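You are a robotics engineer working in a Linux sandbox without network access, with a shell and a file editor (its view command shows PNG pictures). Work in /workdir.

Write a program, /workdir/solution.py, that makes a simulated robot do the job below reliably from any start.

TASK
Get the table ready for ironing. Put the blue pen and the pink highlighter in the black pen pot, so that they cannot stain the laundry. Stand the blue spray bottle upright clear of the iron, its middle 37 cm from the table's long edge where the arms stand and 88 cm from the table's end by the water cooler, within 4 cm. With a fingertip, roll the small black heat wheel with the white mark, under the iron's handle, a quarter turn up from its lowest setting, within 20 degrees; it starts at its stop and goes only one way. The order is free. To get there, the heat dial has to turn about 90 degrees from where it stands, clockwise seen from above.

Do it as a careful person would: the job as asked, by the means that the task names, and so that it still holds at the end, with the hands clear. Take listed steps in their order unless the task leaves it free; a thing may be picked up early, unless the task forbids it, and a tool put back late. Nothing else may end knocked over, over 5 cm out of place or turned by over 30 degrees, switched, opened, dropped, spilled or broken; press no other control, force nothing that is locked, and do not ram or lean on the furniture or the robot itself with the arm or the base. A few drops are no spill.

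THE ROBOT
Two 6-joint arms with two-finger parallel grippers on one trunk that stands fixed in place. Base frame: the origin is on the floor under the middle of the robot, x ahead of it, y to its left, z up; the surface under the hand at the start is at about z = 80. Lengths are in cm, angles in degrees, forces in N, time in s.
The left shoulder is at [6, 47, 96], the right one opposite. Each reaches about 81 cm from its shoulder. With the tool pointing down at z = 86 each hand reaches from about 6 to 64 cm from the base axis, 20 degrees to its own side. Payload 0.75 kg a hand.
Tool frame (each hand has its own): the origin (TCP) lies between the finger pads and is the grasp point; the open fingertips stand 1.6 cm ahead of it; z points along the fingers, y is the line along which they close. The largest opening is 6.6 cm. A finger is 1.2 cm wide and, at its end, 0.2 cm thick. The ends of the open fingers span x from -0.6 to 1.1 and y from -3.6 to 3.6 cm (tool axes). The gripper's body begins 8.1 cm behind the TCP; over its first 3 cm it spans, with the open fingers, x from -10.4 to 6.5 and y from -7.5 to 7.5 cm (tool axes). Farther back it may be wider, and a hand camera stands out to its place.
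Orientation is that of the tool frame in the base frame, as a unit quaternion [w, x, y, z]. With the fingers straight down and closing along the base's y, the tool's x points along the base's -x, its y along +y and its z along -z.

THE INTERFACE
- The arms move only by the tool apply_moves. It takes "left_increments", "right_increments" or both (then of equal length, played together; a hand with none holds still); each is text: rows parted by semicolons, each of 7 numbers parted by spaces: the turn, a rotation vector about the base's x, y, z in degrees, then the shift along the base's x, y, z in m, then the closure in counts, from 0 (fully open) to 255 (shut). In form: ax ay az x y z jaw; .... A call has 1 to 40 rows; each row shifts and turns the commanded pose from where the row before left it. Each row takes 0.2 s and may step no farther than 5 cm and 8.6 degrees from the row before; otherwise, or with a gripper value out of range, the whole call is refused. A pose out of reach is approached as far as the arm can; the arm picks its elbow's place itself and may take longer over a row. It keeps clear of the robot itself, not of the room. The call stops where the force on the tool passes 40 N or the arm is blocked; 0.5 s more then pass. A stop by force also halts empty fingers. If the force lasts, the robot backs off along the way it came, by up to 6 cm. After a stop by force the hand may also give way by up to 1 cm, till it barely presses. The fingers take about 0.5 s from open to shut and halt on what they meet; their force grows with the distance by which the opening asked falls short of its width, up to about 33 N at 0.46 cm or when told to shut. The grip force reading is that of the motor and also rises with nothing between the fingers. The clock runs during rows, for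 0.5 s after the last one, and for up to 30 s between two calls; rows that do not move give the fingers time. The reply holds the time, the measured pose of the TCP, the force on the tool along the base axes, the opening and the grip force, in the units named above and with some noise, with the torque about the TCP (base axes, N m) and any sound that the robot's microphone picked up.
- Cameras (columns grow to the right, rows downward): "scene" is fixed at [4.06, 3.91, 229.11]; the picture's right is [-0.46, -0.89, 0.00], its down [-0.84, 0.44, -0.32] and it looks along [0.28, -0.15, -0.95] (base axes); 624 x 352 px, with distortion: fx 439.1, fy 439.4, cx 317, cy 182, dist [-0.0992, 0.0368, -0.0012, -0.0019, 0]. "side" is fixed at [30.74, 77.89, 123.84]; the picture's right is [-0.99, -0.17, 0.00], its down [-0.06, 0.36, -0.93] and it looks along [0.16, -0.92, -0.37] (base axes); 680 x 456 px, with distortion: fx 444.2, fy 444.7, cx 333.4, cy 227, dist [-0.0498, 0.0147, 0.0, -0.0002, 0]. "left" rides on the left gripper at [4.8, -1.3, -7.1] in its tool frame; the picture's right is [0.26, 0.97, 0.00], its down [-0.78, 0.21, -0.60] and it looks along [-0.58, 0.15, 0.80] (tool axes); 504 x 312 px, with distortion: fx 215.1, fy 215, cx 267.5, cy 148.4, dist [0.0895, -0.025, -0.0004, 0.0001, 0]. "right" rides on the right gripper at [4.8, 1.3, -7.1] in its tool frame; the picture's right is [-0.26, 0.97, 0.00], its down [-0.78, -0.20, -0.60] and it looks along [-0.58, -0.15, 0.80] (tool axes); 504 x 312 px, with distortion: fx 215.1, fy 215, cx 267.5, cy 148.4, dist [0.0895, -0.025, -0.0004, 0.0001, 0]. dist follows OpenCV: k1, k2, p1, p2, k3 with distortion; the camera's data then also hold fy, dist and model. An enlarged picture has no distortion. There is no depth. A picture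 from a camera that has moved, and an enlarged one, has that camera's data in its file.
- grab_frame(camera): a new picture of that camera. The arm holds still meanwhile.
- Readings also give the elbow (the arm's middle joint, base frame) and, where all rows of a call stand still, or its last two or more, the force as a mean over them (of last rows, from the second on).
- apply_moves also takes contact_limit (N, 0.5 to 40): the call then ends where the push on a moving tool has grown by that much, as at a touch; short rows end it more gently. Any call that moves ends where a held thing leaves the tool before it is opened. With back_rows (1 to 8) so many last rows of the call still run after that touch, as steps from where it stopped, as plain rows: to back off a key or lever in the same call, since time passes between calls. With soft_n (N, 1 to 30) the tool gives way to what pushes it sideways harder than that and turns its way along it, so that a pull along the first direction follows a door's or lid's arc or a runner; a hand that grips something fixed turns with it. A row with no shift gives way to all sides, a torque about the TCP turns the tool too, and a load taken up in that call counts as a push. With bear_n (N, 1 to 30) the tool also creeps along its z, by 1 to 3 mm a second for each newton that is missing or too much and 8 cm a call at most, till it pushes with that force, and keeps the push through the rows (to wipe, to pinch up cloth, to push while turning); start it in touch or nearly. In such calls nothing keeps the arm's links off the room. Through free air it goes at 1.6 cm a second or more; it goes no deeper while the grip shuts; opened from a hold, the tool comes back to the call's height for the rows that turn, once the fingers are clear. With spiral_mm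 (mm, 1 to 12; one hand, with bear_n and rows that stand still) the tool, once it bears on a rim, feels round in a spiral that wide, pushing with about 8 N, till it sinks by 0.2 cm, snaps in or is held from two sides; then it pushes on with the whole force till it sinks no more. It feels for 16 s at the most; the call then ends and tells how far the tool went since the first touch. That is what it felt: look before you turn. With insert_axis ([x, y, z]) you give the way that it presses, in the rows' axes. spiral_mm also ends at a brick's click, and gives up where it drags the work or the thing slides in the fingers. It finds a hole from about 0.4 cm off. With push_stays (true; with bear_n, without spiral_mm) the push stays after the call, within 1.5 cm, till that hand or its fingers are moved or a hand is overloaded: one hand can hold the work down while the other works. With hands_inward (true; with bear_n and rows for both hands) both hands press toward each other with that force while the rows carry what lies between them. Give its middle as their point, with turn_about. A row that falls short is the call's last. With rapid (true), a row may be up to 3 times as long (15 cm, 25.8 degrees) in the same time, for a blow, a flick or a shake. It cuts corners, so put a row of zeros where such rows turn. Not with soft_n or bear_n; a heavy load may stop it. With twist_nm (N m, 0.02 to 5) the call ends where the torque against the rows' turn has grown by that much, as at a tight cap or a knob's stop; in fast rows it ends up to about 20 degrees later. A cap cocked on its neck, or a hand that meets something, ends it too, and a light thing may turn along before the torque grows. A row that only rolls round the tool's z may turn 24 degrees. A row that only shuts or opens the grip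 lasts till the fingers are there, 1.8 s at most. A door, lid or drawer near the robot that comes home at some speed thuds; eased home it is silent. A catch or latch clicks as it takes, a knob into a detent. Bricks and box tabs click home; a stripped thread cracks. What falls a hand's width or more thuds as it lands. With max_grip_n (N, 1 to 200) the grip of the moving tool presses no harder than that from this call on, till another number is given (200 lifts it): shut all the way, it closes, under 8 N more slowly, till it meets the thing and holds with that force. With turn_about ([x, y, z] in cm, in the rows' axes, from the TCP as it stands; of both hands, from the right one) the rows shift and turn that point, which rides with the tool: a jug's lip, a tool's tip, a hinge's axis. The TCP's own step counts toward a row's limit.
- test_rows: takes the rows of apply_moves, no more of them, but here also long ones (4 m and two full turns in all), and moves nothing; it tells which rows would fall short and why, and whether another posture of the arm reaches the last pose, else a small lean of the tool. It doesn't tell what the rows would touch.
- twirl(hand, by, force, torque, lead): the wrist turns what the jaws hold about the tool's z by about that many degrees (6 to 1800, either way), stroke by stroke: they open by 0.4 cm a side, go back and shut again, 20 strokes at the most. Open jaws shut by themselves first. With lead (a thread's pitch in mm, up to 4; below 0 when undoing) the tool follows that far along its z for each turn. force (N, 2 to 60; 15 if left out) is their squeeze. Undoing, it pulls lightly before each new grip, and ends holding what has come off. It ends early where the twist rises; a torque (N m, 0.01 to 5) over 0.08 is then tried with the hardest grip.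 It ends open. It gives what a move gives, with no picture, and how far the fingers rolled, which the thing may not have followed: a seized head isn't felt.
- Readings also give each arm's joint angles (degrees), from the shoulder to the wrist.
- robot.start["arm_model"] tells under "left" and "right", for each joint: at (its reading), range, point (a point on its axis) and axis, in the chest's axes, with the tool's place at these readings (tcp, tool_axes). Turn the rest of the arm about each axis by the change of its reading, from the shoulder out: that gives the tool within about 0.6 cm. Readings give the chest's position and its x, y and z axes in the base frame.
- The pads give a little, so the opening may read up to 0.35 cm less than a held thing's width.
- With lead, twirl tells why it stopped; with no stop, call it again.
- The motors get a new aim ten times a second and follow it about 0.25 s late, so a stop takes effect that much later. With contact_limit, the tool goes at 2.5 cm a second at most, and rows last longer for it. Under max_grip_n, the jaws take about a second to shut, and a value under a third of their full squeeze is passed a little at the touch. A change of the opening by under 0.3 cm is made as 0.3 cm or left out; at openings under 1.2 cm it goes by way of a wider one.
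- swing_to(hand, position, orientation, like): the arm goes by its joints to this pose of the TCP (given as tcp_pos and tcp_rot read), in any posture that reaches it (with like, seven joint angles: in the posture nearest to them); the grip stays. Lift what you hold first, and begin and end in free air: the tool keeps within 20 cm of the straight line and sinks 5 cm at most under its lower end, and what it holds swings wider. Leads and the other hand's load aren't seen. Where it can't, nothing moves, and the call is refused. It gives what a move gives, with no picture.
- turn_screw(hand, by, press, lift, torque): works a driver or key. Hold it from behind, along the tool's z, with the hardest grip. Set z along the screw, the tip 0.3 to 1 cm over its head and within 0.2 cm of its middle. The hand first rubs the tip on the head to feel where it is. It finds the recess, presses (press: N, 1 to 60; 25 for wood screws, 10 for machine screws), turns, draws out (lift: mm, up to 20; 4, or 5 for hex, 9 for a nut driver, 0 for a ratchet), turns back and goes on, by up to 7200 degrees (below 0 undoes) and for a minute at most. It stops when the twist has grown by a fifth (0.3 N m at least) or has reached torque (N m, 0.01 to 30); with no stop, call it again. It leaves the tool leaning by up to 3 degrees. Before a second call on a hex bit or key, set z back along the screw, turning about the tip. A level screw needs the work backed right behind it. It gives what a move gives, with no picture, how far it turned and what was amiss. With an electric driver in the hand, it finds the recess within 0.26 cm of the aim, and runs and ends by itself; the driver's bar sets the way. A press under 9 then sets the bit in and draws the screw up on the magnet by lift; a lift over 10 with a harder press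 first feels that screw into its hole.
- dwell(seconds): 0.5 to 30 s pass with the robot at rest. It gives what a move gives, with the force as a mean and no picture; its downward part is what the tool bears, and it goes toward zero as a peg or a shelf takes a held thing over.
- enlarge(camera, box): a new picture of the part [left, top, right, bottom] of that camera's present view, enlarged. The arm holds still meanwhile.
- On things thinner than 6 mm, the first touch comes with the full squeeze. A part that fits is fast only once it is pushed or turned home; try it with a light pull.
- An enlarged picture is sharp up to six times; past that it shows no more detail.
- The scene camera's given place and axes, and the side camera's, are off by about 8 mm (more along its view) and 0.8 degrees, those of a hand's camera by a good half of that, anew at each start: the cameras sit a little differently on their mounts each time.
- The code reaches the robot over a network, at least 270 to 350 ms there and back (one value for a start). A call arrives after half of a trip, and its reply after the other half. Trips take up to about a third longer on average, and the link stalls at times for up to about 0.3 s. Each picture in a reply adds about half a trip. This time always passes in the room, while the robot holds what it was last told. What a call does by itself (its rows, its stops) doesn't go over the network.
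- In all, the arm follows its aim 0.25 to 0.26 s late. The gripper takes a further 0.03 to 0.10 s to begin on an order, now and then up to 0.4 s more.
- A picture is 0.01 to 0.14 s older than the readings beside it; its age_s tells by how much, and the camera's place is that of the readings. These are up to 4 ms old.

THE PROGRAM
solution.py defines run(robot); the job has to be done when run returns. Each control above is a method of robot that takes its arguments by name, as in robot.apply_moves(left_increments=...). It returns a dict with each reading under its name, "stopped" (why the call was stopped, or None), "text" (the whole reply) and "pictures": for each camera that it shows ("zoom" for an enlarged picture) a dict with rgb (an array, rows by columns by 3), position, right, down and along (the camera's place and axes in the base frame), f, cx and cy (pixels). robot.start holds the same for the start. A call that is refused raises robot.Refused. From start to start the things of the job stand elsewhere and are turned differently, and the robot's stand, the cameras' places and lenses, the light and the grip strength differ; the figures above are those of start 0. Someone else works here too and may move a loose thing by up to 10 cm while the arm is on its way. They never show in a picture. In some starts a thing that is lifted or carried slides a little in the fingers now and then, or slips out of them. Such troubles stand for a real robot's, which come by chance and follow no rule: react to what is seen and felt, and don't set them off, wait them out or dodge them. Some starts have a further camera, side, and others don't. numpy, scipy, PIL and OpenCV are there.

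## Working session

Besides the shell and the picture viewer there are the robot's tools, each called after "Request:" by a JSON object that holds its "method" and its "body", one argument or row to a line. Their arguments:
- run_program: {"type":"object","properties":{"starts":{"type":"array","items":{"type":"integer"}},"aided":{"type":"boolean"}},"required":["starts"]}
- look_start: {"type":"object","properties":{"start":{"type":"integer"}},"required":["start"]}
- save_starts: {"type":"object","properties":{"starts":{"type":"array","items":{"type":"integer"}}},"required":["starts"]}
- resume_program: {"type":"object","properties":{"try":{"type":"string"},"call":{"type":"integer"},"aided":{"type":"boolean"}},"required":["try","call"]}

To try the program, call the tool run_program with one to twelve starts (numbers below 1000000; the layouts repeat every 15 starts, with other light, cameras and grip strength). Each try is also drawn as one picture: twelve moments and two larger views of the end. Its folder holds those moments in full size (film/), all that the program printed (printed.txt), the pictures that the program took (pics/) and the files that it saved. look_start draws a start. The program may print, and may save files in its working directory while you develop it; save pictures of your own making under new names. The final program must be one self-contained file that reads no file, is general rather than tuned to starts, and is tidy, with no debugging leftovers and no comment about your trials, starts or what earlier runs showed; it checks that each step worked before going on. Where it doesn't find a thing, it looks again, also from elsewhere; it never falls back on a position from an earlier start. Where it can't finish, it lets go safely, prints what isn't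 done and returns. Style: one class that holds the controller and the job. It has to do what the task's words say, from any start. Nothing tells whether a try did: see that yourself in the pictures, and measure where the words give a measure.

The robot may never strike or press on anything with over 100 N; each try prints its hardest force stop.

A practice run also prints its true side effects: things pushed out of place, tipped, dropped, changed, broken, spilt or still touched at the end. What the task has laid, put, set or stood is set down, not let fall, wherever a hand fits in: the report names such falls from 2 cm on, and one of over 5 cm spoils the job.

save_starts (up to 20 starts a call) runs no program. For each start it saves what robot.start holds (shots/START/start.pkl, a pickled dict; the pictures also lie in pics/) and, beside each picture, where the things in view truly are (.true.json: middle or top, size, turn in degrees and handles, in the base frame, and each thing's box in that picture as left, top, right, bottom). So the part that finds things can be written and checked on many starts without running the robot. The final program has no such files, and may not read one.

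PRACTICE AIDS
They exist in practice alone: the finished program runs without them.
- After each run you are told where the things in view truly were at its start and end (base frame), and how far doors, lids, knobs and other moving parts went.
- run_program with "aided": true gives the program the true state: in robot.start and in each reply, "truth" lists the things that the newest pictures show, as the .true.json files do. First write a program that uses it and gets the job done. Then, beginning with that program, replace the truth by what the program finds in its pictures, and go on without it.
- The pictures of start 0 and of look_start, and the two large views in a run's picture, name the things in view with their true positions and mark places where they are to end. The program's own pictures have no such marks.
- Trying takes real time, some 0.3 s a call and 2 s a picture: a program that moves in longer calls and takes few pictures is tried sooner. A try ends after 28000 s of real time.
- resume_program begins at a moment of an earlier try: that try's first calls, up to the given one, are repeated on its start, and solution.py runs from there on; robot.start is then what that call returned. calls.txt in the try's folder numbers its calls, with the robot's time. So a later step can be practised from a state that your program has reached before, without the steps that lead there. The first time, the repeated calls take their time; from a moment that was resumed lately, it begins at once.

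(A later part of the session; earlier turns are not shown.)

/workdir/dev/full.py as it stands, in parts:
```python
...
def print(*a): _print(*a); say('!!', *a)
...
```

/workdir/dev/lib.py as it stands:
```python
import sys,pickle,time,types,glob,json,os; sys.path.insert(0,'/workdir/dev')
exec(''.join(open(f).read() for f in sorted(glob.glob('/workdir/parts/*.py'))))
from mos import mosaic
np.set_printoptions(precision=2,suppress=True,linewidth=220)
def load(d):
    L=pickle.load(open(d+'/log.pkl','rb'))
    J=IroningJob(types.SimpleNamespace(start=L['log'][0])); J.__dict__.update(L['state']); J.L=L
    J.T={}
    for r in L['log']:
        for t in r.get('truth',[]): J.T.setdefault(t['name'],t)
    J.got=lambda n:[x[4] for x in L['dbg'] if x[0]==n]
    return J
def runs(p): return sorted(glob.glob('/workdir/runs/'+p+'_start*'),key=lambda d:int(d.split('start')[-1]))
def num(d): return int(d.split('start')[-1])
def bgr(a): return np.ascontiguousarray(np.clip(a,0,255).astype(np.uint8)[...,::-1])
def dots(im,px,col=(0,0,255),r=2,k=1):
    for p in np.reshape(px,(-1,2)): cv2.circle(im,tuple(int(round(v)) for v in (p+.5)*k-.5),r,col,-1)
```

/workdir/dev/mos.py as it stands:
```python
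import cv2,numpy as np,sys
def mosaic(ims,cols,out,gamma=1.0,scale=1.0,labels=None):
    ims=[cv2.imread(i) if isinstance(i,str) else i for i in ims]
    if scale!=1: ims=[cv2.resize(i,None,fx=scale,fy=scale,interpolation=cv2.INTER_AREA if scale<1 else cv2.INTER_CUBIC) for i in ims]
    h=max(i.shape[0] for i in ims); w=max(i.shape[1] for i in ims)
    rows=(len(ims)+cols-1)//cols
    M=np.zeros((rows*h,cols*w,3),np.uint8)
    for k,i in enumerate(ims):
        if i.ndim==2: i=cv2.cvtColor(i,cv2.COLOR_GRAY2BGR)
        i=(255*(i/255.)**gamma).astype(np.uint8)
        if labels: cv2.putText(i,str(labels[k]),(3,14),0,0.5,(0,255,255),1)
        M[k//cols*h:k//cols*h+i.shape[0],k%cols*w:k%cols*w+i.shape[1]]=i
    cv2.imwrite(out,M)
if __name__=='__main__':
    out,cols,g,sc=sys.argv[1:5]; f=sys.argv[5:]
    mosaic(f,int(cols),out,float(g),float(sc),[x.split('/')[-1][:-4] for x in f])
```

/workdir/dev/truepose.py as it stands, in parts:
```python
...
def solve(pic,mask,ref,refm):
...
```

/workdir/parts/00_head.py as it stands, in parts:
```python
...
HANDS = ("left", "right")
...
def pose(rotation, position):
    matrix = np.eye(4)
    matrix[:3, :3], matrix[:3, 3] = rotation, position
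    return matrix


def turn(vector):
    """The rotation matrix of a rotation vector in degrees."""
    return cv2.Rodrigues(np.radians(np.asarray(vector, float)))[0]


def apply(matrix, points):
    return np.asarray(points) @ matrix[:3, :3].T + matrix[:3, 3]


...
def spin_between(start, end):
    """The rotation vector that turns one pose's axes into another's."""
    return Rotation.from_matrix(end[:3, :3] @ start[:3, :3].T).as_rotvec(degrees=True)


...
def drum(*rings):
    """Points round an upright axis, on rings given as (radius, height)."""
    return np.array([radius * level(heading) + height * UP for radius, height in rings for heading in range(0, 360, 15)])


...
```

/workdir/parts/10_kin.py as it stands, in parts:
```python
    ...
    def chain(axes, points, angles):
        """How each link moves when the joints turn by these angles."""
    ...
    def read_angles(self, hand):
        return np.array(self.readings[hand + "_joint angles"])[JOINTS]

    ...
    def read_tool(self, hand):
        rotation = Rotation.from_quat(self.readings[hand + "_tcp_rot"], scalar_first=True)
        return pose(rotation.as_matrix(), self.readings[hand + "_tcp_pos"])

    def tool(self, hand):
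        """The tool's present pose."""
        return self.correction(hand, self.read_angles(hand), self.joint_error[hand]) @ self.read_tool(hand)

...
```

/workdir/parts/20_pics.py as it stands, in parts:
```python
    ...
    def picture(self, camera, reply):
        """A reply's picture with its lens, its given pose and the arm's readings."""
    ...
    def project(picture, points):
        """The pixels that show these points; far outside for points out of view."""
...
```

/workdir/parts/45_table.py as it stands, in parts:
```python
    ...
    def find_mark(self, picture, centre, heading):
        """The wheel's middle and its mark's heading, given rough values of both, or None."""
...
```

```bash
cd /workdir && for s in 5; do awk '/find_mark/{p=1} p' runs/016_start$s/dbg.txt | grep -v "grab_frame\|enlarge" | sed 's/  */ /g' | cut -c1-170; done; python dev/mos.py v/a.png 3 .7 .75 $(ls runs/016_start5/pics/*.png | tail -7)
```

```text
= find_mark pic:right [ 74.1 -26.3 86.5] 87.00 -> [[ 74.05 -26.01 86.5 ], 89.29] 0.0s
========= V1
 #51 t115 r rows1 <69.04 -25.73 91.03 h-3 p37.6 r-165> F [-20 -10 3] w 0.0 26 q [ 26 41 71 -52 28 -100] 
 #52 t116 r rows2 <71.55 -26.93 88.38 h-3 p38.3 r-165> F [-22 -10 4] w 0.0 26 q [ 23 48 64 -48 27 -104] 
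above tip [-1.59 -0.81 0.44] r 1.79 a 207 TRUE 0.0 iron [ 74. -28.3 87. 9. ]
 #53 t118 r rows4 <72.14 -26.72 88.04 h-2 p36.4 r-164> F [-7 -4 10] w 0.0 25 q [ 23 49 63 -53 25 -100] 
on tip [-0.96 -0.59 0.13] r 1.13 a 211 TRUE -0.0 iron [ 74. -28.3 87. 9. ]
 #55 t120 r rows6 <71.90 -25.68 88.02 h-2 p36.2 r-164> F [-18 -10 9] w 0.0 26 q [ 24 49 63 -53 26 -99] 
end tip [-1.2 0.47 0.11] r 1.29 a 159 TRUE 0.0 iron [ 74. -28.3 87. 9. ]
 #56 t122 r rows3 <71.54 -25.75 88.14 h-3 p39.3 r-165> F [-11 -6 -3] w 0.0 26 q [ 24 49 61 -46 29 -107] 
up tip [-1.63 0.37 0.18] r 1.67 a 167 TRUE 0.0 iron [ 74. -28.3 87. 9. ]
========= V2
 #57 t123 r rows3 <69.69 -25.47 89.80 h-2 p47.0 r-180> F [ 0 1 -9] w 0.0 25 q [ 24 46 59 -30 37 -137] 
 #58 t124 r rows1 <70.14 -25.75 92.11 h-3 p44.3 r-180> F [28 13 -2] w 0.0 26 q [ 24 45 59 -32 37 -135] 
 #59 t126 r rows2 <71.34 -26.35 91.34 h-2 p43.5 r-179> F [-30 -10 2] w 0.0 26 q [ 23 47 57 -32 36 -136] 
 #60 t127 r rows2 <72.00 -27.26 88.87 h-3 p44.7 r180> F [-27 -10 1] w 0.0 26 q [ 22 50 55 -31 35 -137] 
 #61 t128 r rows1 <72.02 -26.86 88.76 h-3 p44.7 r-180> F [-26 -12 2] w 0.0 26 q [ 22 50 54 -32 36 -136] 
above tip [-1.31 -0.89 0.7 ] r 1.59 a 214 TRUE 0.0 iron [ 74.1 -28.3 87. 8.9]
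 #62 t130 r rows4 <72.44 -26.67 88.16 h-3 p42.9 r-179> F [ 9 4 10] w 0.0 25 q [ 23 51 55 -35 33 -133] 
on tip [-0.85 -0.68 0.13] r 1.09 a 219 TRUE -0.0 iron [ 74.1 -28.3 87. 8.9]
 #64 t132 r rows6 <71.92 -25.63 88.17 h-3 p42.7 r-179> F [-21 -11 9] w 0.0 26 q [ 24 51 56 -36 33 -131] 
end tip [-1.36 0.35 0.14] r 1.41 a 165 TRUE 0.0 iron [ 74.1 -28.3 87. 8.9]
 #65 t134 r rows3 <71.36 -25.73 88.23 h-4 p45.6 r179> F [-8 -4 -3] w 0.0 26 q [ 24 51 54 -32 37 -135] 
up tip [-2.01 0.23 0.16] r 2.02 a 173 TRUE -0.0 iron [ 74.1 -28.3 87. 8.9]
========= V3
[-0.6, -1.3, 1.6] [ 1.18 1.35 -1.18]
 #66 t135 r rows3 <69.08 -27.30 90.05 h-5 p38.6 r-166> F [22 11 -6] w 2.6 0 q [ 24 42 72 -52 28 -100] 
 #67 t136 r rows3 <72.17 -27.93 90.32 h-1 p36.7 r-164> F [-26 -6 4] w 2.62 0 q [ 22 46 64 -46 25 -108] 
 * moved wheel [ 74.2 -25.9 86.3 0. 0. -0. ] -> [ 74.9 -25.8 86.3 0. 0. 0. ]
 * moved iron [ 74.1 -28.3 87. 89. 0. 0. ] -> [ 74.7 -28.1 87. 86. 0. 0. ]
 #68 t138 r rows2 <73.10 -29.93 88.41 h-3 p37.5 r-165> F [-24 -10 4] w 2.6 0 q [ 20 48 63 -47 25 -108] 
 #69 t139 r rows1 <72.96 -29.32 88.38 h-3 p37.8 r-165> F [-20 -9 4] w 2.6 0 q [ 20 49 62 -46 26 -108] 
 #70 t140 r rows1 <72.84 -29.08 88.33 h-3 p38.3 r-165> F [-22 -10 3] w 2.6 0 q [ 21 49 62 -45 26 -109] 
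above tip [-0.02 -1.72 0.65] r 1.72 a 269 TRUE 0.0 iron [ 74.8 -28.1 87. 8.6]
 #71 t141 r rows4 <73.07 -29.06 87.05 h-3 p37.5 r-165> F [0 0 9] w 2.57 0 q [ 21 50 62 -49 24 -105] 
on tip [ 0.22 -1.7 -0.61] r 1.72 a 278 TRUE -0.0 iron [ 74.8 -28.1 87. 8.6]
 #73 t144 r rows6 <72.20 -28.61 86.68 h-3 p37.1 r-165> F [20 6 4] w 2.55 0 q [ 22 49 65 -54 24 -100] 
end tip [-0.65 -1.26 -0.98] r 1.42 a 243 TRUE 1.8 iron [ 74.8 -28.1 87. 8.6]
 #74 t145 r rows3 <71.28 -28.35 86.76 h-4 p40.3 r-166> F [ 3 0 -8] w 2.6 0 q [ 22 48 65 -47 26 -107] 
up tip [-1.64 -1. -0.99] r 1.92 a 212 TRUE 2.9 iron [ 74.8 -28.1 87. 8.6]
========= V4
 #75 t146 r rows3 <69.33 -26.54 90.88 h-2 p32.9 r-179> F [20 10 -6] w 6.6 0 q [ 25 41 75 -68 24 -99] 
 * moved wheel [ 75. -25.8 86.3 0. 0. 2.9] -> [ 75.3 -25.6 86.3 0. 0. 8.2]
 * moved iron [ 74.8 -28.1 87. 86. 0. 0. ] -> [ 75.1 -27.9 87. 84. 0. 0. ]
 #76 t148 r rows3 <72.38 -26.73 89.49 h-2 p31.6 r-179> F [-19 -9 5] w 6.6 0 q [ 23 47 66 -66 23 -103] 
 #77 t149 r rows2 <72.69 -26.64 87.23 h-3 p32.9 r-180> F [-20 -9 5] w 6.6 0 q [ 23 50 64 -65 23 -104] 
beside tip [-0.19 2.61 -0.64] r 2.62 a 94 TRUE 8.2 iron [ 75.1 -27.9 87. 8.4]
 #79 t151 r rows2 <72.78 -26.82 87.26 h-3 p32.8 r-180> F [-5 -2 5] w 6.6 0 q [ 23 50 64 -65 23 -103] 
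in tip [-0.08 2.44 -0.61] r 2.44 a 92 TRUE 8.2 iron [ 75.1 -27.9 87. 8.4]
 #80 t152 r rows2 <72.83 -26.82 87.23 h-2 p32.6 r-180> F [10 7 1] w 6.6 0 q [ 23 50 64 -66 23 -103] 
in tip [-0.05 2.45 -0.63] r 2.45 a 91 TRUE 8.3 iron [ 75.1 -27.9 87. 8.4]
 #81 t153 r rows2 <72.70 -26.80 86.86 h-2 p32.7 r-180> F [13 11 -2] w 6.6 0 q [ 23 50 65 -66 22 -102] 
in tip [-0.2 2.47 -1. ] r 2.48 a 95 TRUE 8.3 iron [ 75.1 -27.9 87. 8.4]
 #84 t155 r rows2 <72.70 -26.82 86.86 h-2 p33.2 r-180> F [-22 -6 4] w 6.6 0 q [ 23 50 64 -65 22 -104] 
along tip [-0.23 2.46 -1.01] r 2.47 a 95 TRUE 8.1 iron [ 75.1 -27.9 87. 8.4]
 #85 t156 r rows2 <73.04 -26.79 87.09 h-2 p32.9 r-180> F [-23 -8 4] w 6.6 0 q [ 23 51 63 -63 22 -106] 
 * moved wheel [ 75.3 -25.6 86.3 0. 0. 8.1] -> [ 75.3 -25.6 86.3 0. 0. 10.6]
along tip [ 0.11 2.49 -0.77] r 2.49 a 88 TRUE 10.6 iron [ 75.1 -27.9 87. 8.4]
 #86 t158 r rows2 <73.51 -26.81 87.14 h-2 p33.0 r-180> F [-22 -7 6] w 6.6 0 q [ 23 52 61 -61 22 -108] 
 * moved wheel [ 75.3 -25.6 86.3 0. 0. 10.6] -> [ 75.3 -25.6 86.3 0. 0. 22.6]
along tip [ 0.58 2.48 -0.72] r 2.54 a 77 TRUE 22.6 iron [ 75.1 -27.9 87. 8.4]
 #88 t159 r rows2 <74.04 -26.80 87.15 h-3 p32.9 r-180> F [-22 -11 5] w 6.6 0 q [ 23 53 59 -59 24 -110] 
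 * moved wheel [ 75.3 -25.6 86.3 0. 0. 23.3] -> [ 75.3 -25.6 86.3 0. 0. 27.4]
out tip [ 1.17 2.46 -0.7 ] r 2.73 a 65 TRUE 27.4 iron [ 75.1 -27.9 87. 8.4]
 #89 t162 r rows8 <69.19 -26.41 90.61 h-3 p34.2 r179> F [22 10 -7] w 6.6 0 q [ 25 41 74 -64 25 -104] 
 #90 t163 r rows3 <69.08 -26.46 92.75 h-3 p33.2 r-180> F [23 11 -6] w 6.6 0 q [ 25 39 74 -63 26 -105] 
```

View /workdir/v/a.png

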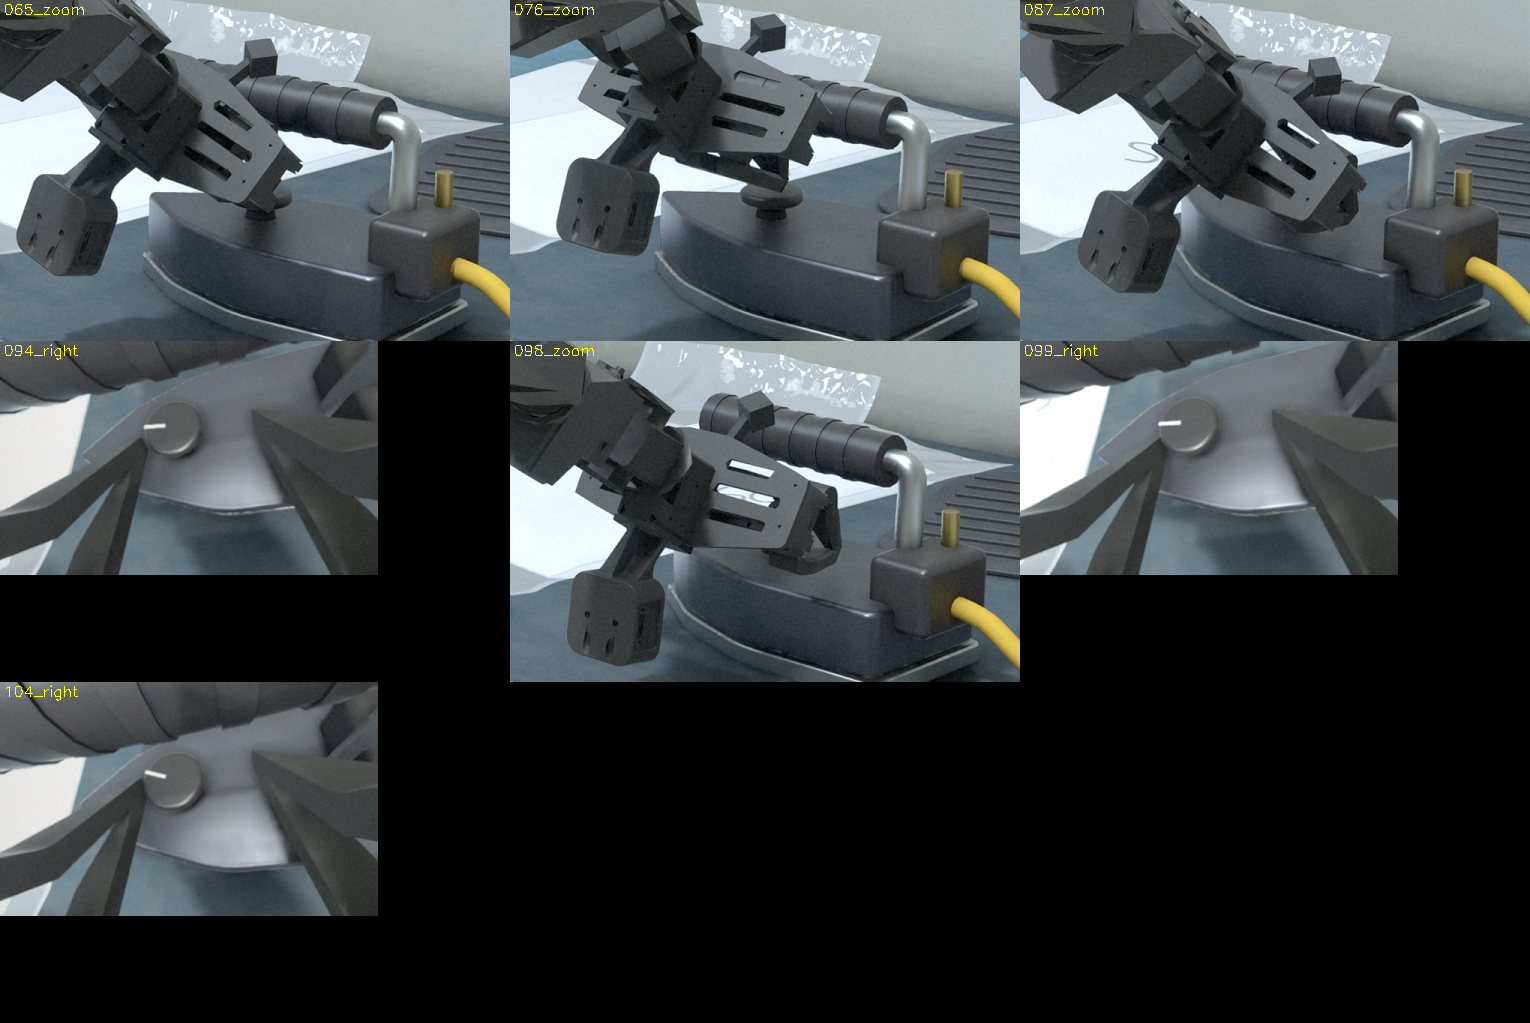

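```bash
cd /workdir && cat parts/30*.py parts/35*.py parts/40*.py; python - <<'E'
exec(open('/workdir/dev/lib.py').read())
J=load('/workdir/runs/016_start5'); ims=[]
for n,r in enumerate(J.L['log']):
    if n>70 and r['call']=='grab_frame':
        J.readings=r; p=J.picture('right',r); im=bgr(p['rgb']); x=J.find_mark(p,np.array([75.3,-25.6,86.5]),80); print(n,x); c=x[0]
        k=3; im=cv2.resize(im,None,fx=k,fy=k,interpolation=cv2.INTER_CUBIC)
        dots(im,J.project(p,c+drum((1.8,0),(0,0))),(0,255,0),1,k)
        T=J.tool('right'); P=apply(T,[[-.35,-3.3,1.6],[.85,-3.3,1.6],[-.35,3.3,1.6],[.85,3.3,1.6]]); print(P-c)
        dots(im,J.project(p,P),(0,0,255),2,k)
        ims.append(im[50*k:190*k,150*k:380*k])
mosaic(ims,2,'/workdir/v/a.png',.6)
E
```

```text
    # ------------------------------------------------------------ calibration

    def texture(self, pictures, points):
        """The table top's faint pattern at grid points, where it is seen, and where it is bare."""
        colours, seen = self.sample(pictures, points)
        weight = seen.astype(np.float32)
        grey = np.log(colours.mean(axis=2) + 0.06) * weight
        fine, coarse = (cv2.GaussianBlur(grey, (0, 0), s) / (cv2.GaussianBlur(weight, (0, 0), s) + 1e-6) for s in (1.2, 4))
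        kinds = tints(colours)
        bare = ndimage.binary_closing(kinds["grey"] + kinds["pad"] > 0.5, iterations=2)
        return np.tanh((fine - coarse) / 0.012) * weight, seen, bare

    def match(self, view, overview, search, bareness):
        """Patches of the table top that a hand camera and the scene camera both show.

        Gives the rays of both cameras, and weights that count a patch on a straight
        edge only across it.
        """
        step, half = 0.25, 12
        reach = int(search / step)
        foot = view["pose"][:3, 3]
        points = self.grid(foot - 50, foot + 50, step)
        own, seen, _ = self.texture([view], points)
        whole, known, bare = self.texture(overview, points)
        seen &= np.linalg.norm(points - foot, axis=2) < 1.9 * (foot[2] - TABLE_Z)
        here, there, weights = [], [], []
        for i, j in itertools.product(range(half + reach, len(points) - half - reach, 10), repeat=2):
            patch = np.s_[i - half:i + half + 1, j - half:j + half + 1]
            if not (seen[patch].all() and known[patch].all()) or bare[patch].mean() < bareness:
                continue
            window = whole[i - half - reach:i + half + reach + 1, j - half - reach:j + half + reach + 1]
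            score = cv2.matchTemplate(window, own[patch], cv2.TM_CCOEFF_NORMED)
            a, b = np.unravel_index(score.argmax(), score.shape)
            if score[a, b] < 0.45 or not (0 < a < 2 * reach and 0 < b < 2 * reach):
                continue
            top = score[a - 1:a + 2, b - 1:b + 2]
            slope = np.array([top[2, 1] - top[0, 1], top[1, 2] - top[1, 0]]) / 2
            cross = (top[2, 2] + top[0, 0] - top[0, 2] - top[2, 0]) / 4
            curve = -np.array([[top[:, 1] @ [1, -2, 1], cross], [cross, top[1] @ [1, -2, 1]]])
            values, vectors = np.linalg.eigh(curve)
            offset = np.array([a, b]) - reach + np.clip(np.linalg.solve(curve + 0.003 * np.eye(2), slope), -1, 1)
            here.append(points[i, j])
            there.append(points[i, j] + np.r_[offset * step, 0])
            weights.append(np.clip(values[:, None] / 0.06 - 0.1, 0, 1) * vectors.T)
        return (apply(np.linalg.inv(view["pose"]), np.reshape(here, (-1, 3))),
                apply(np.linalg.inv(overview[0]["pose"]), np.reshape(there, (-1, 3))),
                np.reshape(weights, (-1, 2, 2)))

    def tip_pixels(self, hand, camera_error, corners=TIP_CORNERS):
        """Where a hand's camera shows points that are given in its tool's frame."""
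        mount = self.mounts[hand]
        error = pose(turn(camera_error[hand][:3]), camera_error[hand][3:])
        return self.project(dict(mount, pose=mount["pose"] @ error), corners)

    def find_fingertips(self, hand, views):
        """The pixels of the open fingers' corners; the fingers stay dark in all views."""
        brightest = np.max([view["rgb"].max(axis=2) for view in views], axis=0)
        labels, _ = ndimage.label(ndimage.binary_opening(brightest < 90, iterations=2))
        fingers = (labels > 0) & (np.bincount(labels.ravel())[labels] > 2000)
        self.finger_mask[hand] = ndimage.binary_dilation(fingers, iterations=4)
        fine = cv2.resize(np.where(self.finger_mask[hand], brightest, 255), None, fx=4, fy=4)
        dark = (np.argwhere(fine < 90)[:, ::-1] + 0.5) / 4 - 0.5
        guesses = self.tip_pixels(hand, self.camera_error)
        beyond = self.tip_pixels(hand, self.camera_error, TIP_CORNERS * [2.5, 0.85, 1])
        nearest = np.linalg.norm(dark[:, None] - guesses, axis=2).argmin(axis=1)
        return np.array([max(dark[nearest == side], key=(beyond - guesses)[side].dot) for side in (0, 1)])

    def calibrate(self, overview, views):
        """Fit the joints' and cameras' errors so that all pictures agree on the table top."""
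        tips = {hand: self.find_fingertips(hand, views[hand]) for hand in HANDS}
        hand_views = [dict(view, clear=~self.finger_mask[hand]) for hand in HANDS for view in views[hand]]
        spread = np.r_[np.tile([0.9, 0.7, 0.9, 2.5, 1.5, 2.5], 2), np.tile([0.4, 0.4, 0.4, 0.5, 0.5, 0.5], 2),
                       0.6, 0.6, 0.6, 0.6, 0.6, 1.0]

        def unpack(values):
            parts = values.reshape(5, 6)
            return dict(zip(HANDS + ("scene",), parts[2:])), dict(zip(HANDS, parts[:2]))

        def misses(values):
            errors = unpack(values)
            scene = self.camera_pose(overview[0], *errors)
            return np.concatenate([
                np.einsum("nij,nj->ni", weights, (self.meet(self.camera_pose(view, *errors), own) - self.meet(scene, theirs))[:, :2])
                for view, (own, theirs, weights) in zip(hand_views, matches)])

        def costs(values):
            tip_misses = [self.tip_pixels(hand, unpack(values)[0]) - tips[hand] for hand in HANDS]
            return np.r_[(trust * misses(values)).ravel(), np.ravel(tip_misses), values / spread]

        values = np.zeros(30)
        for search, bareness, tolerances in ((6.0, 0, (2.0, 1.0, 0.5)), (2.5, 0, (0.5, 0.3)), (1.25, 0.9, (0.3, 0.15))):
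            matches = [self.match(view, overview, search, bareness) for view in hand_views]
            for tolerance in np.repeat(tolerances, 3):
                trust = 1 / (1 + (misses(values) ** 2).sum(axis=1, keepdims=True) / tolerance**2) / (3 * tolerance)
                values = least_squares(costs, values, max_nfev=2).x
            self.camera_error, self.joint_error = unpack(values)
            for picture in overview + hand_views:
                picture["pose"] = self.camera_pose(picture, self.camera_error, self.joint_error)
        return np.median(np.linalg.norm(misses(values), axis=1))

    def overview(self):
        """Enlarged scene pictures that together show the part of the table within reach."""
        plain = self.look("scene")
        size = np.array(plain["rgb"].shape[1::-1])
        pixels = self.project(plain, self.grid(*WORK_AREA, 2.0)).reshape(-1, 2)
        pixels = pixels[np.all((pixels > 0) & (pixels < size), axis=1)]
        tile = 0.93 * size / 3
        corner = pixels.min(axis=0)
        cells, counts = np.unique((pixels - corner) // tile, axis=0, return_counts=True)
        return [plain] + [self.zoom("scene", corner + (cell + 0.5) * tile, 3) for cell in cells[counts > 25]]

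    def set_reference(self, picture):
        """Take the commonest light colour before the robot as the table's grey."""
        colours, seen = self.sample([picture], self.grid((28, -40), (50, 40), 1.0))
        self.reference = dict(picture, gain=picture["gain"] / np.median(colours[seen], axis=0))

    def survey(self):
        """Look at the table with all cameras and calibrate them."""
        for hand in HANDS:
            self.park(hand)
        self.set_reference(self.look("scene"))
        overview = self.overview()
        views = {hand: [] for hand in HANDS}
        for hand in HANDS:
            for posture in SURVEY:
                self.travel(hand, self.posture(hand, *posture))
                views[hand].append(self.look(hand))
            self.park(hand)
        self.calibrate(overview, views)
        self.reference["pose"] = overview[0]["pose"]
        return overview, views

    # --------------------------------------------------------- finding things

    @staticmethod
    def outline(eye, solids, place, step, half):
        """The shadow that convex solids throw from the eye on the table, round their place."""
        shadow = np.zeros((2 * half + 1, 2 * half + 1), np.uint8)
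        for solid in solids:
            rays = apply(place, solid) - eye
            cast = eye + rays * (TABLE_Z - eye[2]) / np.minimum(rays[:, 2:], -1.0)
            pixels = ((cast - place[:3, 3])[:, 1::-1] / step + half) * 16
            cv2.fillConvexPoly(shadow, cv2.convexHull(pixels.round().astype(np.int32)), 1, shift=4)
        return shadow.astype(np.float32)

    def fit_shape(self, name, pictures, centre, headings, reach, step):
        """Slide a thing's outline over the pictures; gives the best score, up to 1, and place."""
        eye = pictures[-1]["pose"][:3, 3]
        corners = np.vstack(solids_of(name))
        growth = (eye[2] - TABLE_Z) / (eye[2] - TABLE_Z - corners[:, 2].max())
        size = np.linalg.norm(corners[:, :2], axis=1).max() * growth + np.linalg.norm((centre - eye)[:2]) * (growth - 1)
        half, slide = int((size + 1.5) / step), int(reach / step)
        span = (half + slide) * step
        colours, seen = self.sample(pictures, self.grid(centre - span, centre + span + step / 2, step))
        kinds = tints(colours)
        margin = cv2.getStructuringElement(cv2.MORPH_ELLIPSE, (2 * round(0.8 / step) + 1,) * 2)
        best = (-1.0, None)
        for heading in headings:
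            place, score, hidden = pose(turn(heading * UP), centre), 0.0, 0.0
            for kind, weight, solids in reversed(SHAPES[name]):
                inside = self.outline(eye, solids, place, step, half)
                around = (cv2.dilate(inside, margin) - inside) * (1 - hidden)
                inside, hidden = inside * (1 - hidden), np.maximum(hidden, inside)
                template = inside / (inside.sum() + 1) - around / (around.sum() + 1)
                score = score + weight * cv2.matchTemplate((kinds[kind] - 0.5) * seen, template, cv2.TM_CCORR)
            cell = np.unravel_index(score.argmax(), score.shape)
            if score[cell] > best[0]:
                best = (score[cell], shifted(place, np.r_[(np.array(cell) - slide) * step, 0]))
        return best

    def find(self, name, pictures, area=WORK_AREA):
        """The score and place of the best match for a thing within an area."""
        eye = pictures[-1]["pose"][:3, 3]
        kind, _, solids = SHAPES[name][0]
        points = self.grid(*area, 0.3, TABLE_Z + np.vstack(solids)[:, 2].mean())
        colours, seen = self.sample(pictures, points)
        shown = tints(colours)[kind] * seen
        blur = 3.0 + np.ptp(np.vstack(solids)[:, 1])
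        blobs = ndimage.gaussian_filter(shown, blur) - ndimage.gaussian_filter(shown, 2 * blur)
        peaks = (blobs == ndimage.maximum_filter(blobs, 15)) & (blobs > 0.02)
        spots = points[peaks][np.argsort(-blobs[peaks])[:6]]
        headings = [0] if name == "pot" else range(0, 360, 9)
        fits = [self.fit_shape(name, pictures, np.r_[spot[:2], TABLE_Z], headings, 6.0, 0.25) for spot in spots]
        if not fits:
            return 0.0, None
        _, place = max(fits, key=lambda fit: fit[0])
        headings = [0] if name == "pot" else heading_of(place[:3, 0]) + np.r_[-6:7:1.5, 174:187:1.5]
        return self.fit_shape(name, pictures, place[:3, 3], headings, 1.6, 0.1)Traceback (most recent call last):
  File "<stdin>", line 5, in <module>
  File "<string>", line 413, in picture
  File "<string>", line 280, in read_angles
KeyError: 'right_joint angles'
```

View /workdir/v/a.png

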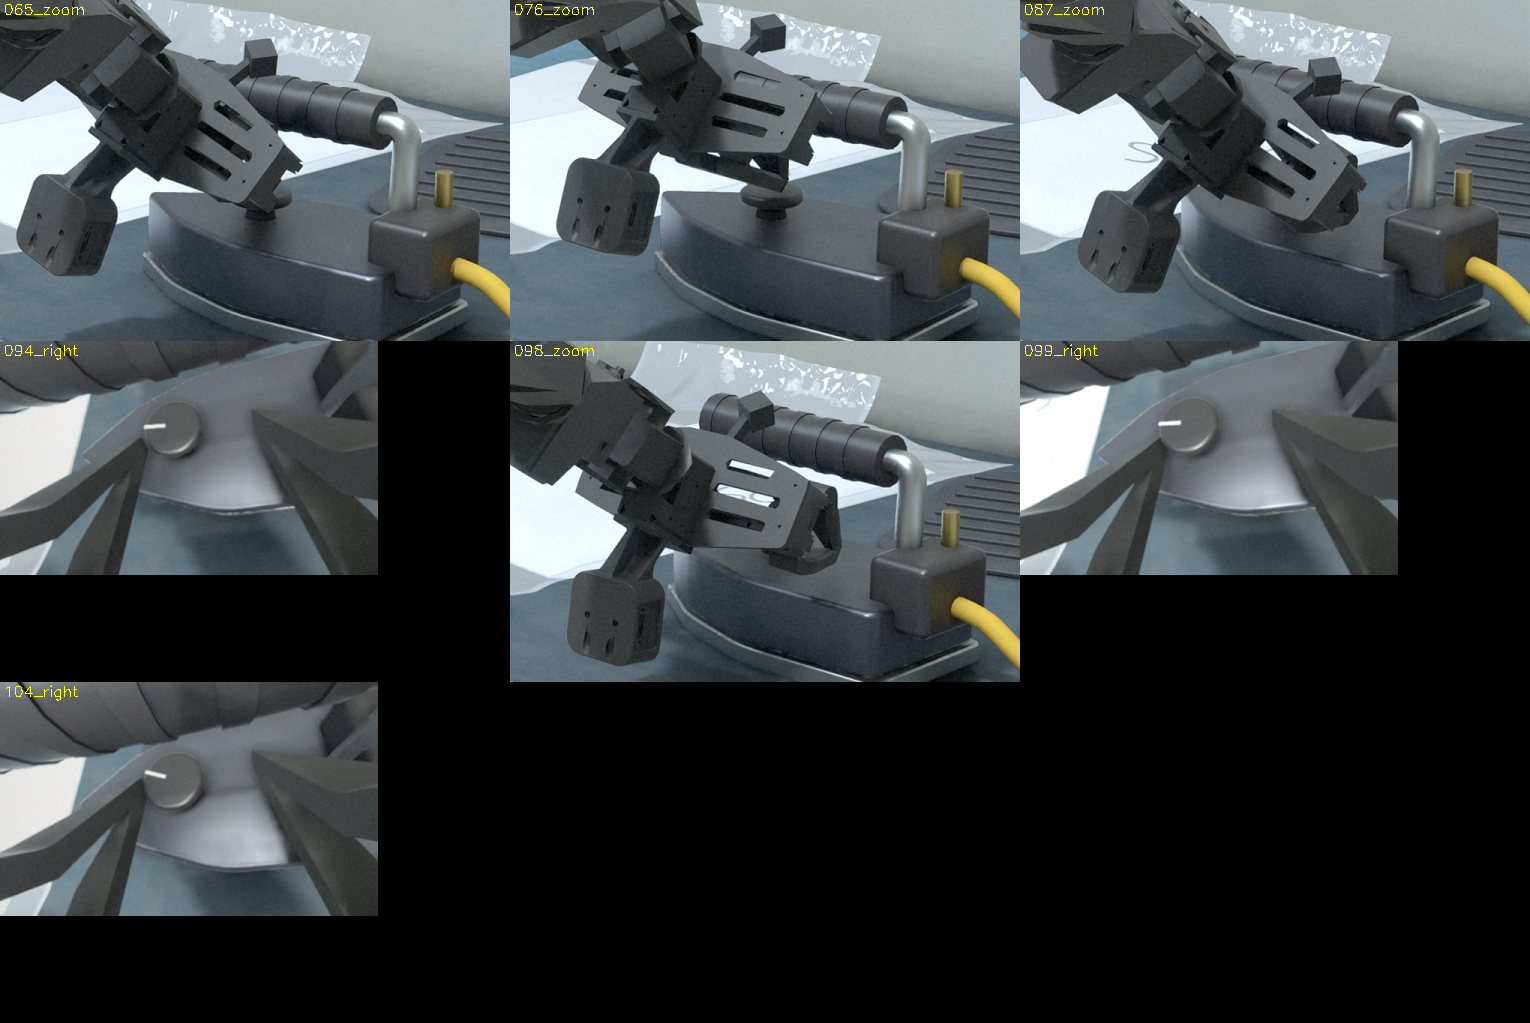

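```bash
cd /workdir && python - <<'E'
exec(open('/workdir/dev/lib.py').read())
J=load('/workdir/runs/016_start5'); ims=[]
for n,r in enumerate(J.L['log']):
    if 'right_tcp_pos' in r: J.readings=r
    if n>70 and r['call']=='grab_frame':
        p=J.picture('right',r); p.pop('clear',0); im=bgr(p['rgb']); x=J.find_mark(p,np.array([75.3,-25.6,86.5]),80); print(n,x); c=x[0]
        k=3; im=cv2.resize(im,None,fx=k,fy=k,interpolation=cv2.INTER_CUBIC)
        dots(im,J.project(p,c+drum((1.8,0),(0,0))),(0,255,0),1,k)
        T=J.tool('right'); P=apply(T,[[-.35,-3.3,1.6],[.85,-3.3,1.6],[-.35,3.3,1.6],[.85,3.3,1.6]]); print(P[:2]-c)
        dots(im,J.project(p,P),(0,0,255),2,k)
        ims.append(im[50*k:170*k,170*k:370*k])
mosaic(ims[::2],2,'/workdir/v/a.png',.6)
E
```

```text
78 (array([ 75.33, -25.47,  86.5 ]), np.float64(76.54936564510541))
[[-1.33  2.07 -0.43]
 [-0.68  2.03  0.58]]
83 (array([ 75.3, -25.5,  86.5]), np.float64(76.07517393293358))
[[-1.31  1.96 -0.79]
 [-0.66  1.92  0.22]]
87 (array([ 75.32, -25.49,  86.5 ]), np.float64(61.03153541230386))
[[-0.55  1.95 -0.51]
 [ 0.1   1.93  0.5 ]]
```

View /workdir/v/a.png

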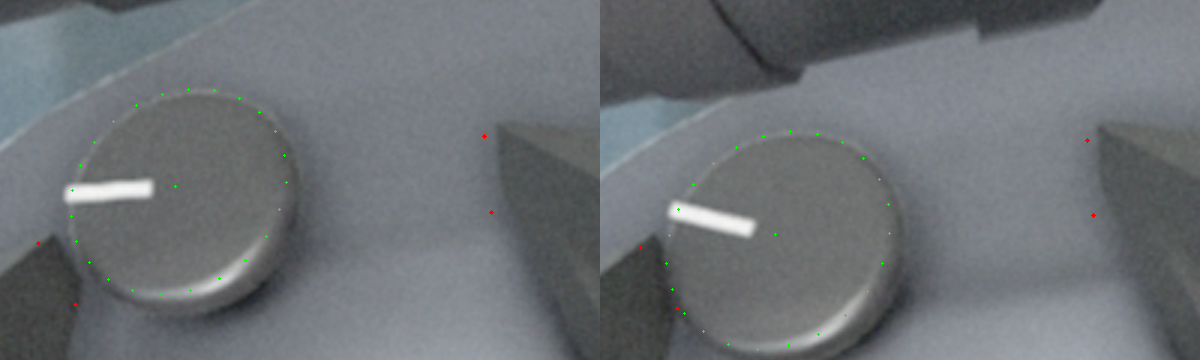

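```bash
cd /workdir && cat > dev/b1.py <<'E'
exec(open('/workdir/dev/lib.py').read())
def jac(J,h,q):
    arm=J.arms[h]; links=J.chain(arm['axes'],arm['points'],q); p=(links[-1]@arm['tool'])[:3,3]
    ax=np.array([l[:3,:3]@a for l,a in zip(links,arm['axes'])]); pt=np.array([apply(l,x) for l,x in zip(links,arm['points'])])
    return np.c_[ax,np.cross(ax,p-pt)/100].T
rows=[]
for d in sum((runs(p) for p in sys.argv[1:]),[]):
    J=load(d); prev=J.L['log'][0]; R={h:[] for h in HANDS}
    for r in J.L['log'][1:]:
        if 'right_tcp_pos' not in r: continue
        for h in HANDS:
            a=r['args']
            if h+'_increments' in a and 'bear_n' not in a and 'contact_limit' not in a and not r['stopped'] and not prev.get('stopped'):
                J.readings=prev; T0=J.read_tool(h); q0=J.read_angles(h); J.readings=r; T1=J.read_tool(h); q1=J.read_angles(h)
                J0,J1=jac(J,h,q0),jac(J,h,q1)
                t0=J0.T@np.r_[prev[h+'_ft_torque'],prev[h+'_wrist_force']]; t1=J1.T@np.r_[r[h+'_ft_torque'],r[h+'_wrist_force']]
                C=T0.copy()
                for row in a[h+'_increments'].split(';'):
                    v=np.array(row.split(),float); C=pose(turn(v[:3])@C[:3,:3],C[:3,3]+100*v[3:6])
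                dl=np.degrees(np.linalg.solve(J1,np.r_[np.radians(spin_between(T1,C)),(C-T1)[:3,3]/100]))
                R[h].append((q1-q0,t0,t1,dl,q1))
        prev=r
    for h in HANDS:
        if not R[h]: continue
        A=np.array(R[h]); dq,t0,t1,dl,q1=A.transpose(1,0,2)
        f=[np.median((t1[:,j]*np.sign(dq[:,j]))[abs(dq[:,j])>3]) for j in range(6)]
        s=[np.median(abs((t1[:,j]*np.sign(dq[:,j]))[abs(dq[:,j])>3]-f[j])) for j in range(6)]
        small=(abs(dq).max(1)<16)
        k=[np.sum((t1-t0)[small,j]*dl[small,j])/np.sum((t1-t0)[small,j]**2) for j in range(6)] if small.sum()>3 else np.zeros(6)
        res=np.std(dl[small]-(t1-t0)[small]*k,0) if small.sum()>3 else 0
        print(d[-11:],h[0],len(A),small.sum(),'f',np.array(f),'mad',np.array(s),'deg/Nm',np.array(k),'res',res)
E
python dev/b1.py 011 013 014 016 007 | cut -c1-220 | head -24
```

```text
/011_start3 l 96 63 f [-0.15 -0.3  -3.59 -0.03 -0.08 -0.01] mad [0.31 1.96 1.15 0.25 1.33 0.05] deg/Nm [-0.06 -6.8   2.93 -6.18  5.01 51.53] res [   0.25  552.64 1115.08   69.35  553.67  122.18]
/011_start3 r 26 13 f [-0.1   0.19 -3.87 -0.09  0.24 -0.01] mad [0.15 1.11 1.09 0.28 2.47 0.03] deg/Nm [-0.06 -0.11 -0.04 -0.36 -0.09  0.88] res [0.15 0.86 0.37 0.29 0.35 0.34]
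/013_start2 l 10 2 f [-0.19  0.48 -5.02 -0.01 -3.35 -0.  ] mad [0.12 0.43 0.36 0.01 0.34 0.03] deg/Nm [0. 0. 0. 0. 0. 0.] res 0
/013_start2 r 20 11 f [-0.11 -0.12 -4.01 -0.5  -2.82 -0.  ] mad [0.21 0.81 0.77 0.01 0.44 0.03] deg/Nm [-0.05 -0.39 -0.16 -0.47 -0.09 -0.57] res [0.1  0.28 0.45 0.35 0.43 0.44]
/013_start5 l 10 2 f [-0.41  1.26 -5.35 -0.07 -3.33 -0.01] mad [0.12 0.92 0.9  0.11 0.13 0.03] deg/Nm [0. 0. 0. 0. 0. 0.] res 0
/013_start5 r 22 13 f [-0.27  0.47 -4.98 -0.12 -3.34 -0.02] mad [0.17 0.87 0.71 0.46 0.42 0.04] deg/Nm [ 0.01 -0.28 -0.02 -0.7  -0.07 -1.74] res [0.09 0.38 0.4  0.37 0.31 0.5 ]
/014_start2 l 10 2 f [-0.22  0.25 -4.54 -0.05 -3.23 -0.02] mad [0.11 0.29 0.46 0.07 0.11 0.02] deg/Nm [0. 0. 0. 0. 0. 0.] res 0
/014_start2 r 27 18 f [ 0.   -0.58 -3.39 -0.39 -2.66  0.03] mad [0.55 0.8  0.73 0.12 0.31 0.05] deg/Nm [ 0.06 -0.4  -0.17 -0.59 -0.05 -0.02] res [0.17 0.42 0.47 0.6  0.37 0.66]
/016_start5 l 10 2 f [-0.29  1.19 -5.1  -0.14 -3.3  -0.02] mad [0.23 1.03 0.69 0.   0.37 0.04] deg/Nm [0. 0. 0. 0. 0. 0.] res 0
/016_start5 r 45 33 f [-0.09  0.1  -4.63  0.22 -2.82  0.03] mad [0.15 0.88 0.9  0.18 1.13 0.04] deg/Nm [-0.05 -0.28 -0.14 -0.07  0.03  0.38] res [0.35 0.89 0.5  0.57 0.33 0.56]
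/007_start0 l 23 9 f [-0.03  0.41 -4.85 -0.05  0.27 -0.01] mad [0.16 0.72 0.61 0.05 2.84 0.02] deg/Nm [ 0.07 -0.26 -0.09  0.5   0.   -0.25] res [0.21 0.54 0.27 0.32 0.29 0.45]
/007_start0 r 23 11 f [-0.21  0.09 -4.56 -0.04 -2.43 -0.  ] mad [0.14 1.   0.62 0.03 1.96 0.02] deg/Nm [-0.14  0.09 -0.18  0.75  0.11 -4.16] res [0.16 0.21 0.3  1.66 0.31 1.69]
/007_start1 l 23 7 f [-0.21  0.51 -5.14 -0.16 -0.13 -0.03] mad [0.13 0.76 0.65 0.08 3.2  0.02] deg/Nm [ 0.16 -0.01 -0.11 -6.26  0.17 25.51] res [0.26 0.17 0.32 2.98 0.29 2.4 ]
/007_start1 r 38 22 f [-0.27 -0.21 -3.06 -0.05 -0.54  0.04] mad [0.13 0.86 0.79 0.02 1.45 0.04] deg/Nm [-0.08 -0.06 -0.14 -6.03  0.02 10.58] res [0.18 0.28 0.25 3.42 0.29 3.33]
/007_start3 l 23 8 f [-0.28  0.41 -5.67 -0.06 -0.46 -0.01] mad [0.24 1.38 0.89 0.07 3.05 0.03] deg/Nm [-0.08 -0.07 -0.07 -1.97 -0.02  4.67] res [0.09 0.59 0.16 0.9  0.33 0.83]
/007_start3 r 25 10 f [-0.12  0.27 -4.29 -0.01  0.06 -0.03] mad [0.11 1.03 0.83 0.05 1.87 0.02] deg/Nm [   -8.84   -10.72     3.02  5922.47     9.48 -5510.99] res [  3.56  17.07  15.69 609.39  22.17 592.67]
/007_start5 l 22 6 f [-0.17  0.31 -4.86 -0.05 -3.14 -0.02] mad [0.18 1.16 0.93 0.11 1.86 0.03] deg/Nm [ 0.08 -0.   -0.15  2.4   0.13 -5.82] res [0.09 0.14 0.11 1.22 0.17 1.03]
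/007_start5 r 31 15 f [-0.07  0.16 -4.76 -0.06 -1.5   0.  ] mad [0.08 0.9  0.89 0.01 1.95 0.03] deg/Nm [-0.12 -0.04 -0.17  1.21  0.07 -4.71] res [0.11 0.29 0.29 0.64 0.2  0.61]
/007_start6 l 20 6 f [-0.3   0.3  -5.17 -0.03 -2.93 -0.01] mad [0.2  0.85 0.93 0.09 1.57 0.01] deg/Nm [-0.18  1.03 -0.1  -2.96 -0.09  8.93] res [0.07 0.42 0.2  0.61 0.32 0.36]
/007_start6 r 30 14 f [-0.2   0.16 -4.33 -0.04 -2.83 -0.03] mad [0.09 0.56 0.86 0.08 1.51 0.03] deg/Nm [-0.   -0.02 -0.18 -0.44  0.08 -2.24] res [0.11 0.25 0.3  1.28 0.37 1.2 ]
/007_start7 l 21 5 f [-0.2  -0.1  -3.57 -0.16 -0.44 -0.04] mad [0.18 0.89 1.1  0.03 2.25 0.01] deg/Nm [ 0.06  0.03 -0.13  1.04  0.13 -3.77] res [0.04 0.11 0.25 0.17 0.39 0.13]
/007_start7 r 29 13 f [-0.1   0.18 -4.54 -0.03 -0.52 -0.02] mad [0.13 1.21 0.74 0.   2.65 0.01] deg/Nm [-0.01 -0.04 -0.11  3.2   0.02 -5.39] res [0.13 0.11 0.2  1.35 0.31 1.29]
/007_start8 l 21 5 f [-0.29  0.13 -4.17 -0.03 -0.2  -0.03] mad [0.19 1.07 0.51 0.05 2.56 0.02] deg/Nm [ 0.1   0.09 -0.19  1.24  0.2  -6.7 ] res [0.11 0.11 0.2  0.34 0.32 0.31]
/007_start8 r 27 11 f [-0.19 -0.13 -3.23 -0.04 -1.26 -0.02] mad [0.1  0.84 1.05 0.01 1.46 0.03] deg/Nm [-0.03 -0.02 -0.13  2.45  0.06 -6.83] res [0.14 0.13 0.27 0.84 0.34 0.66]
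```

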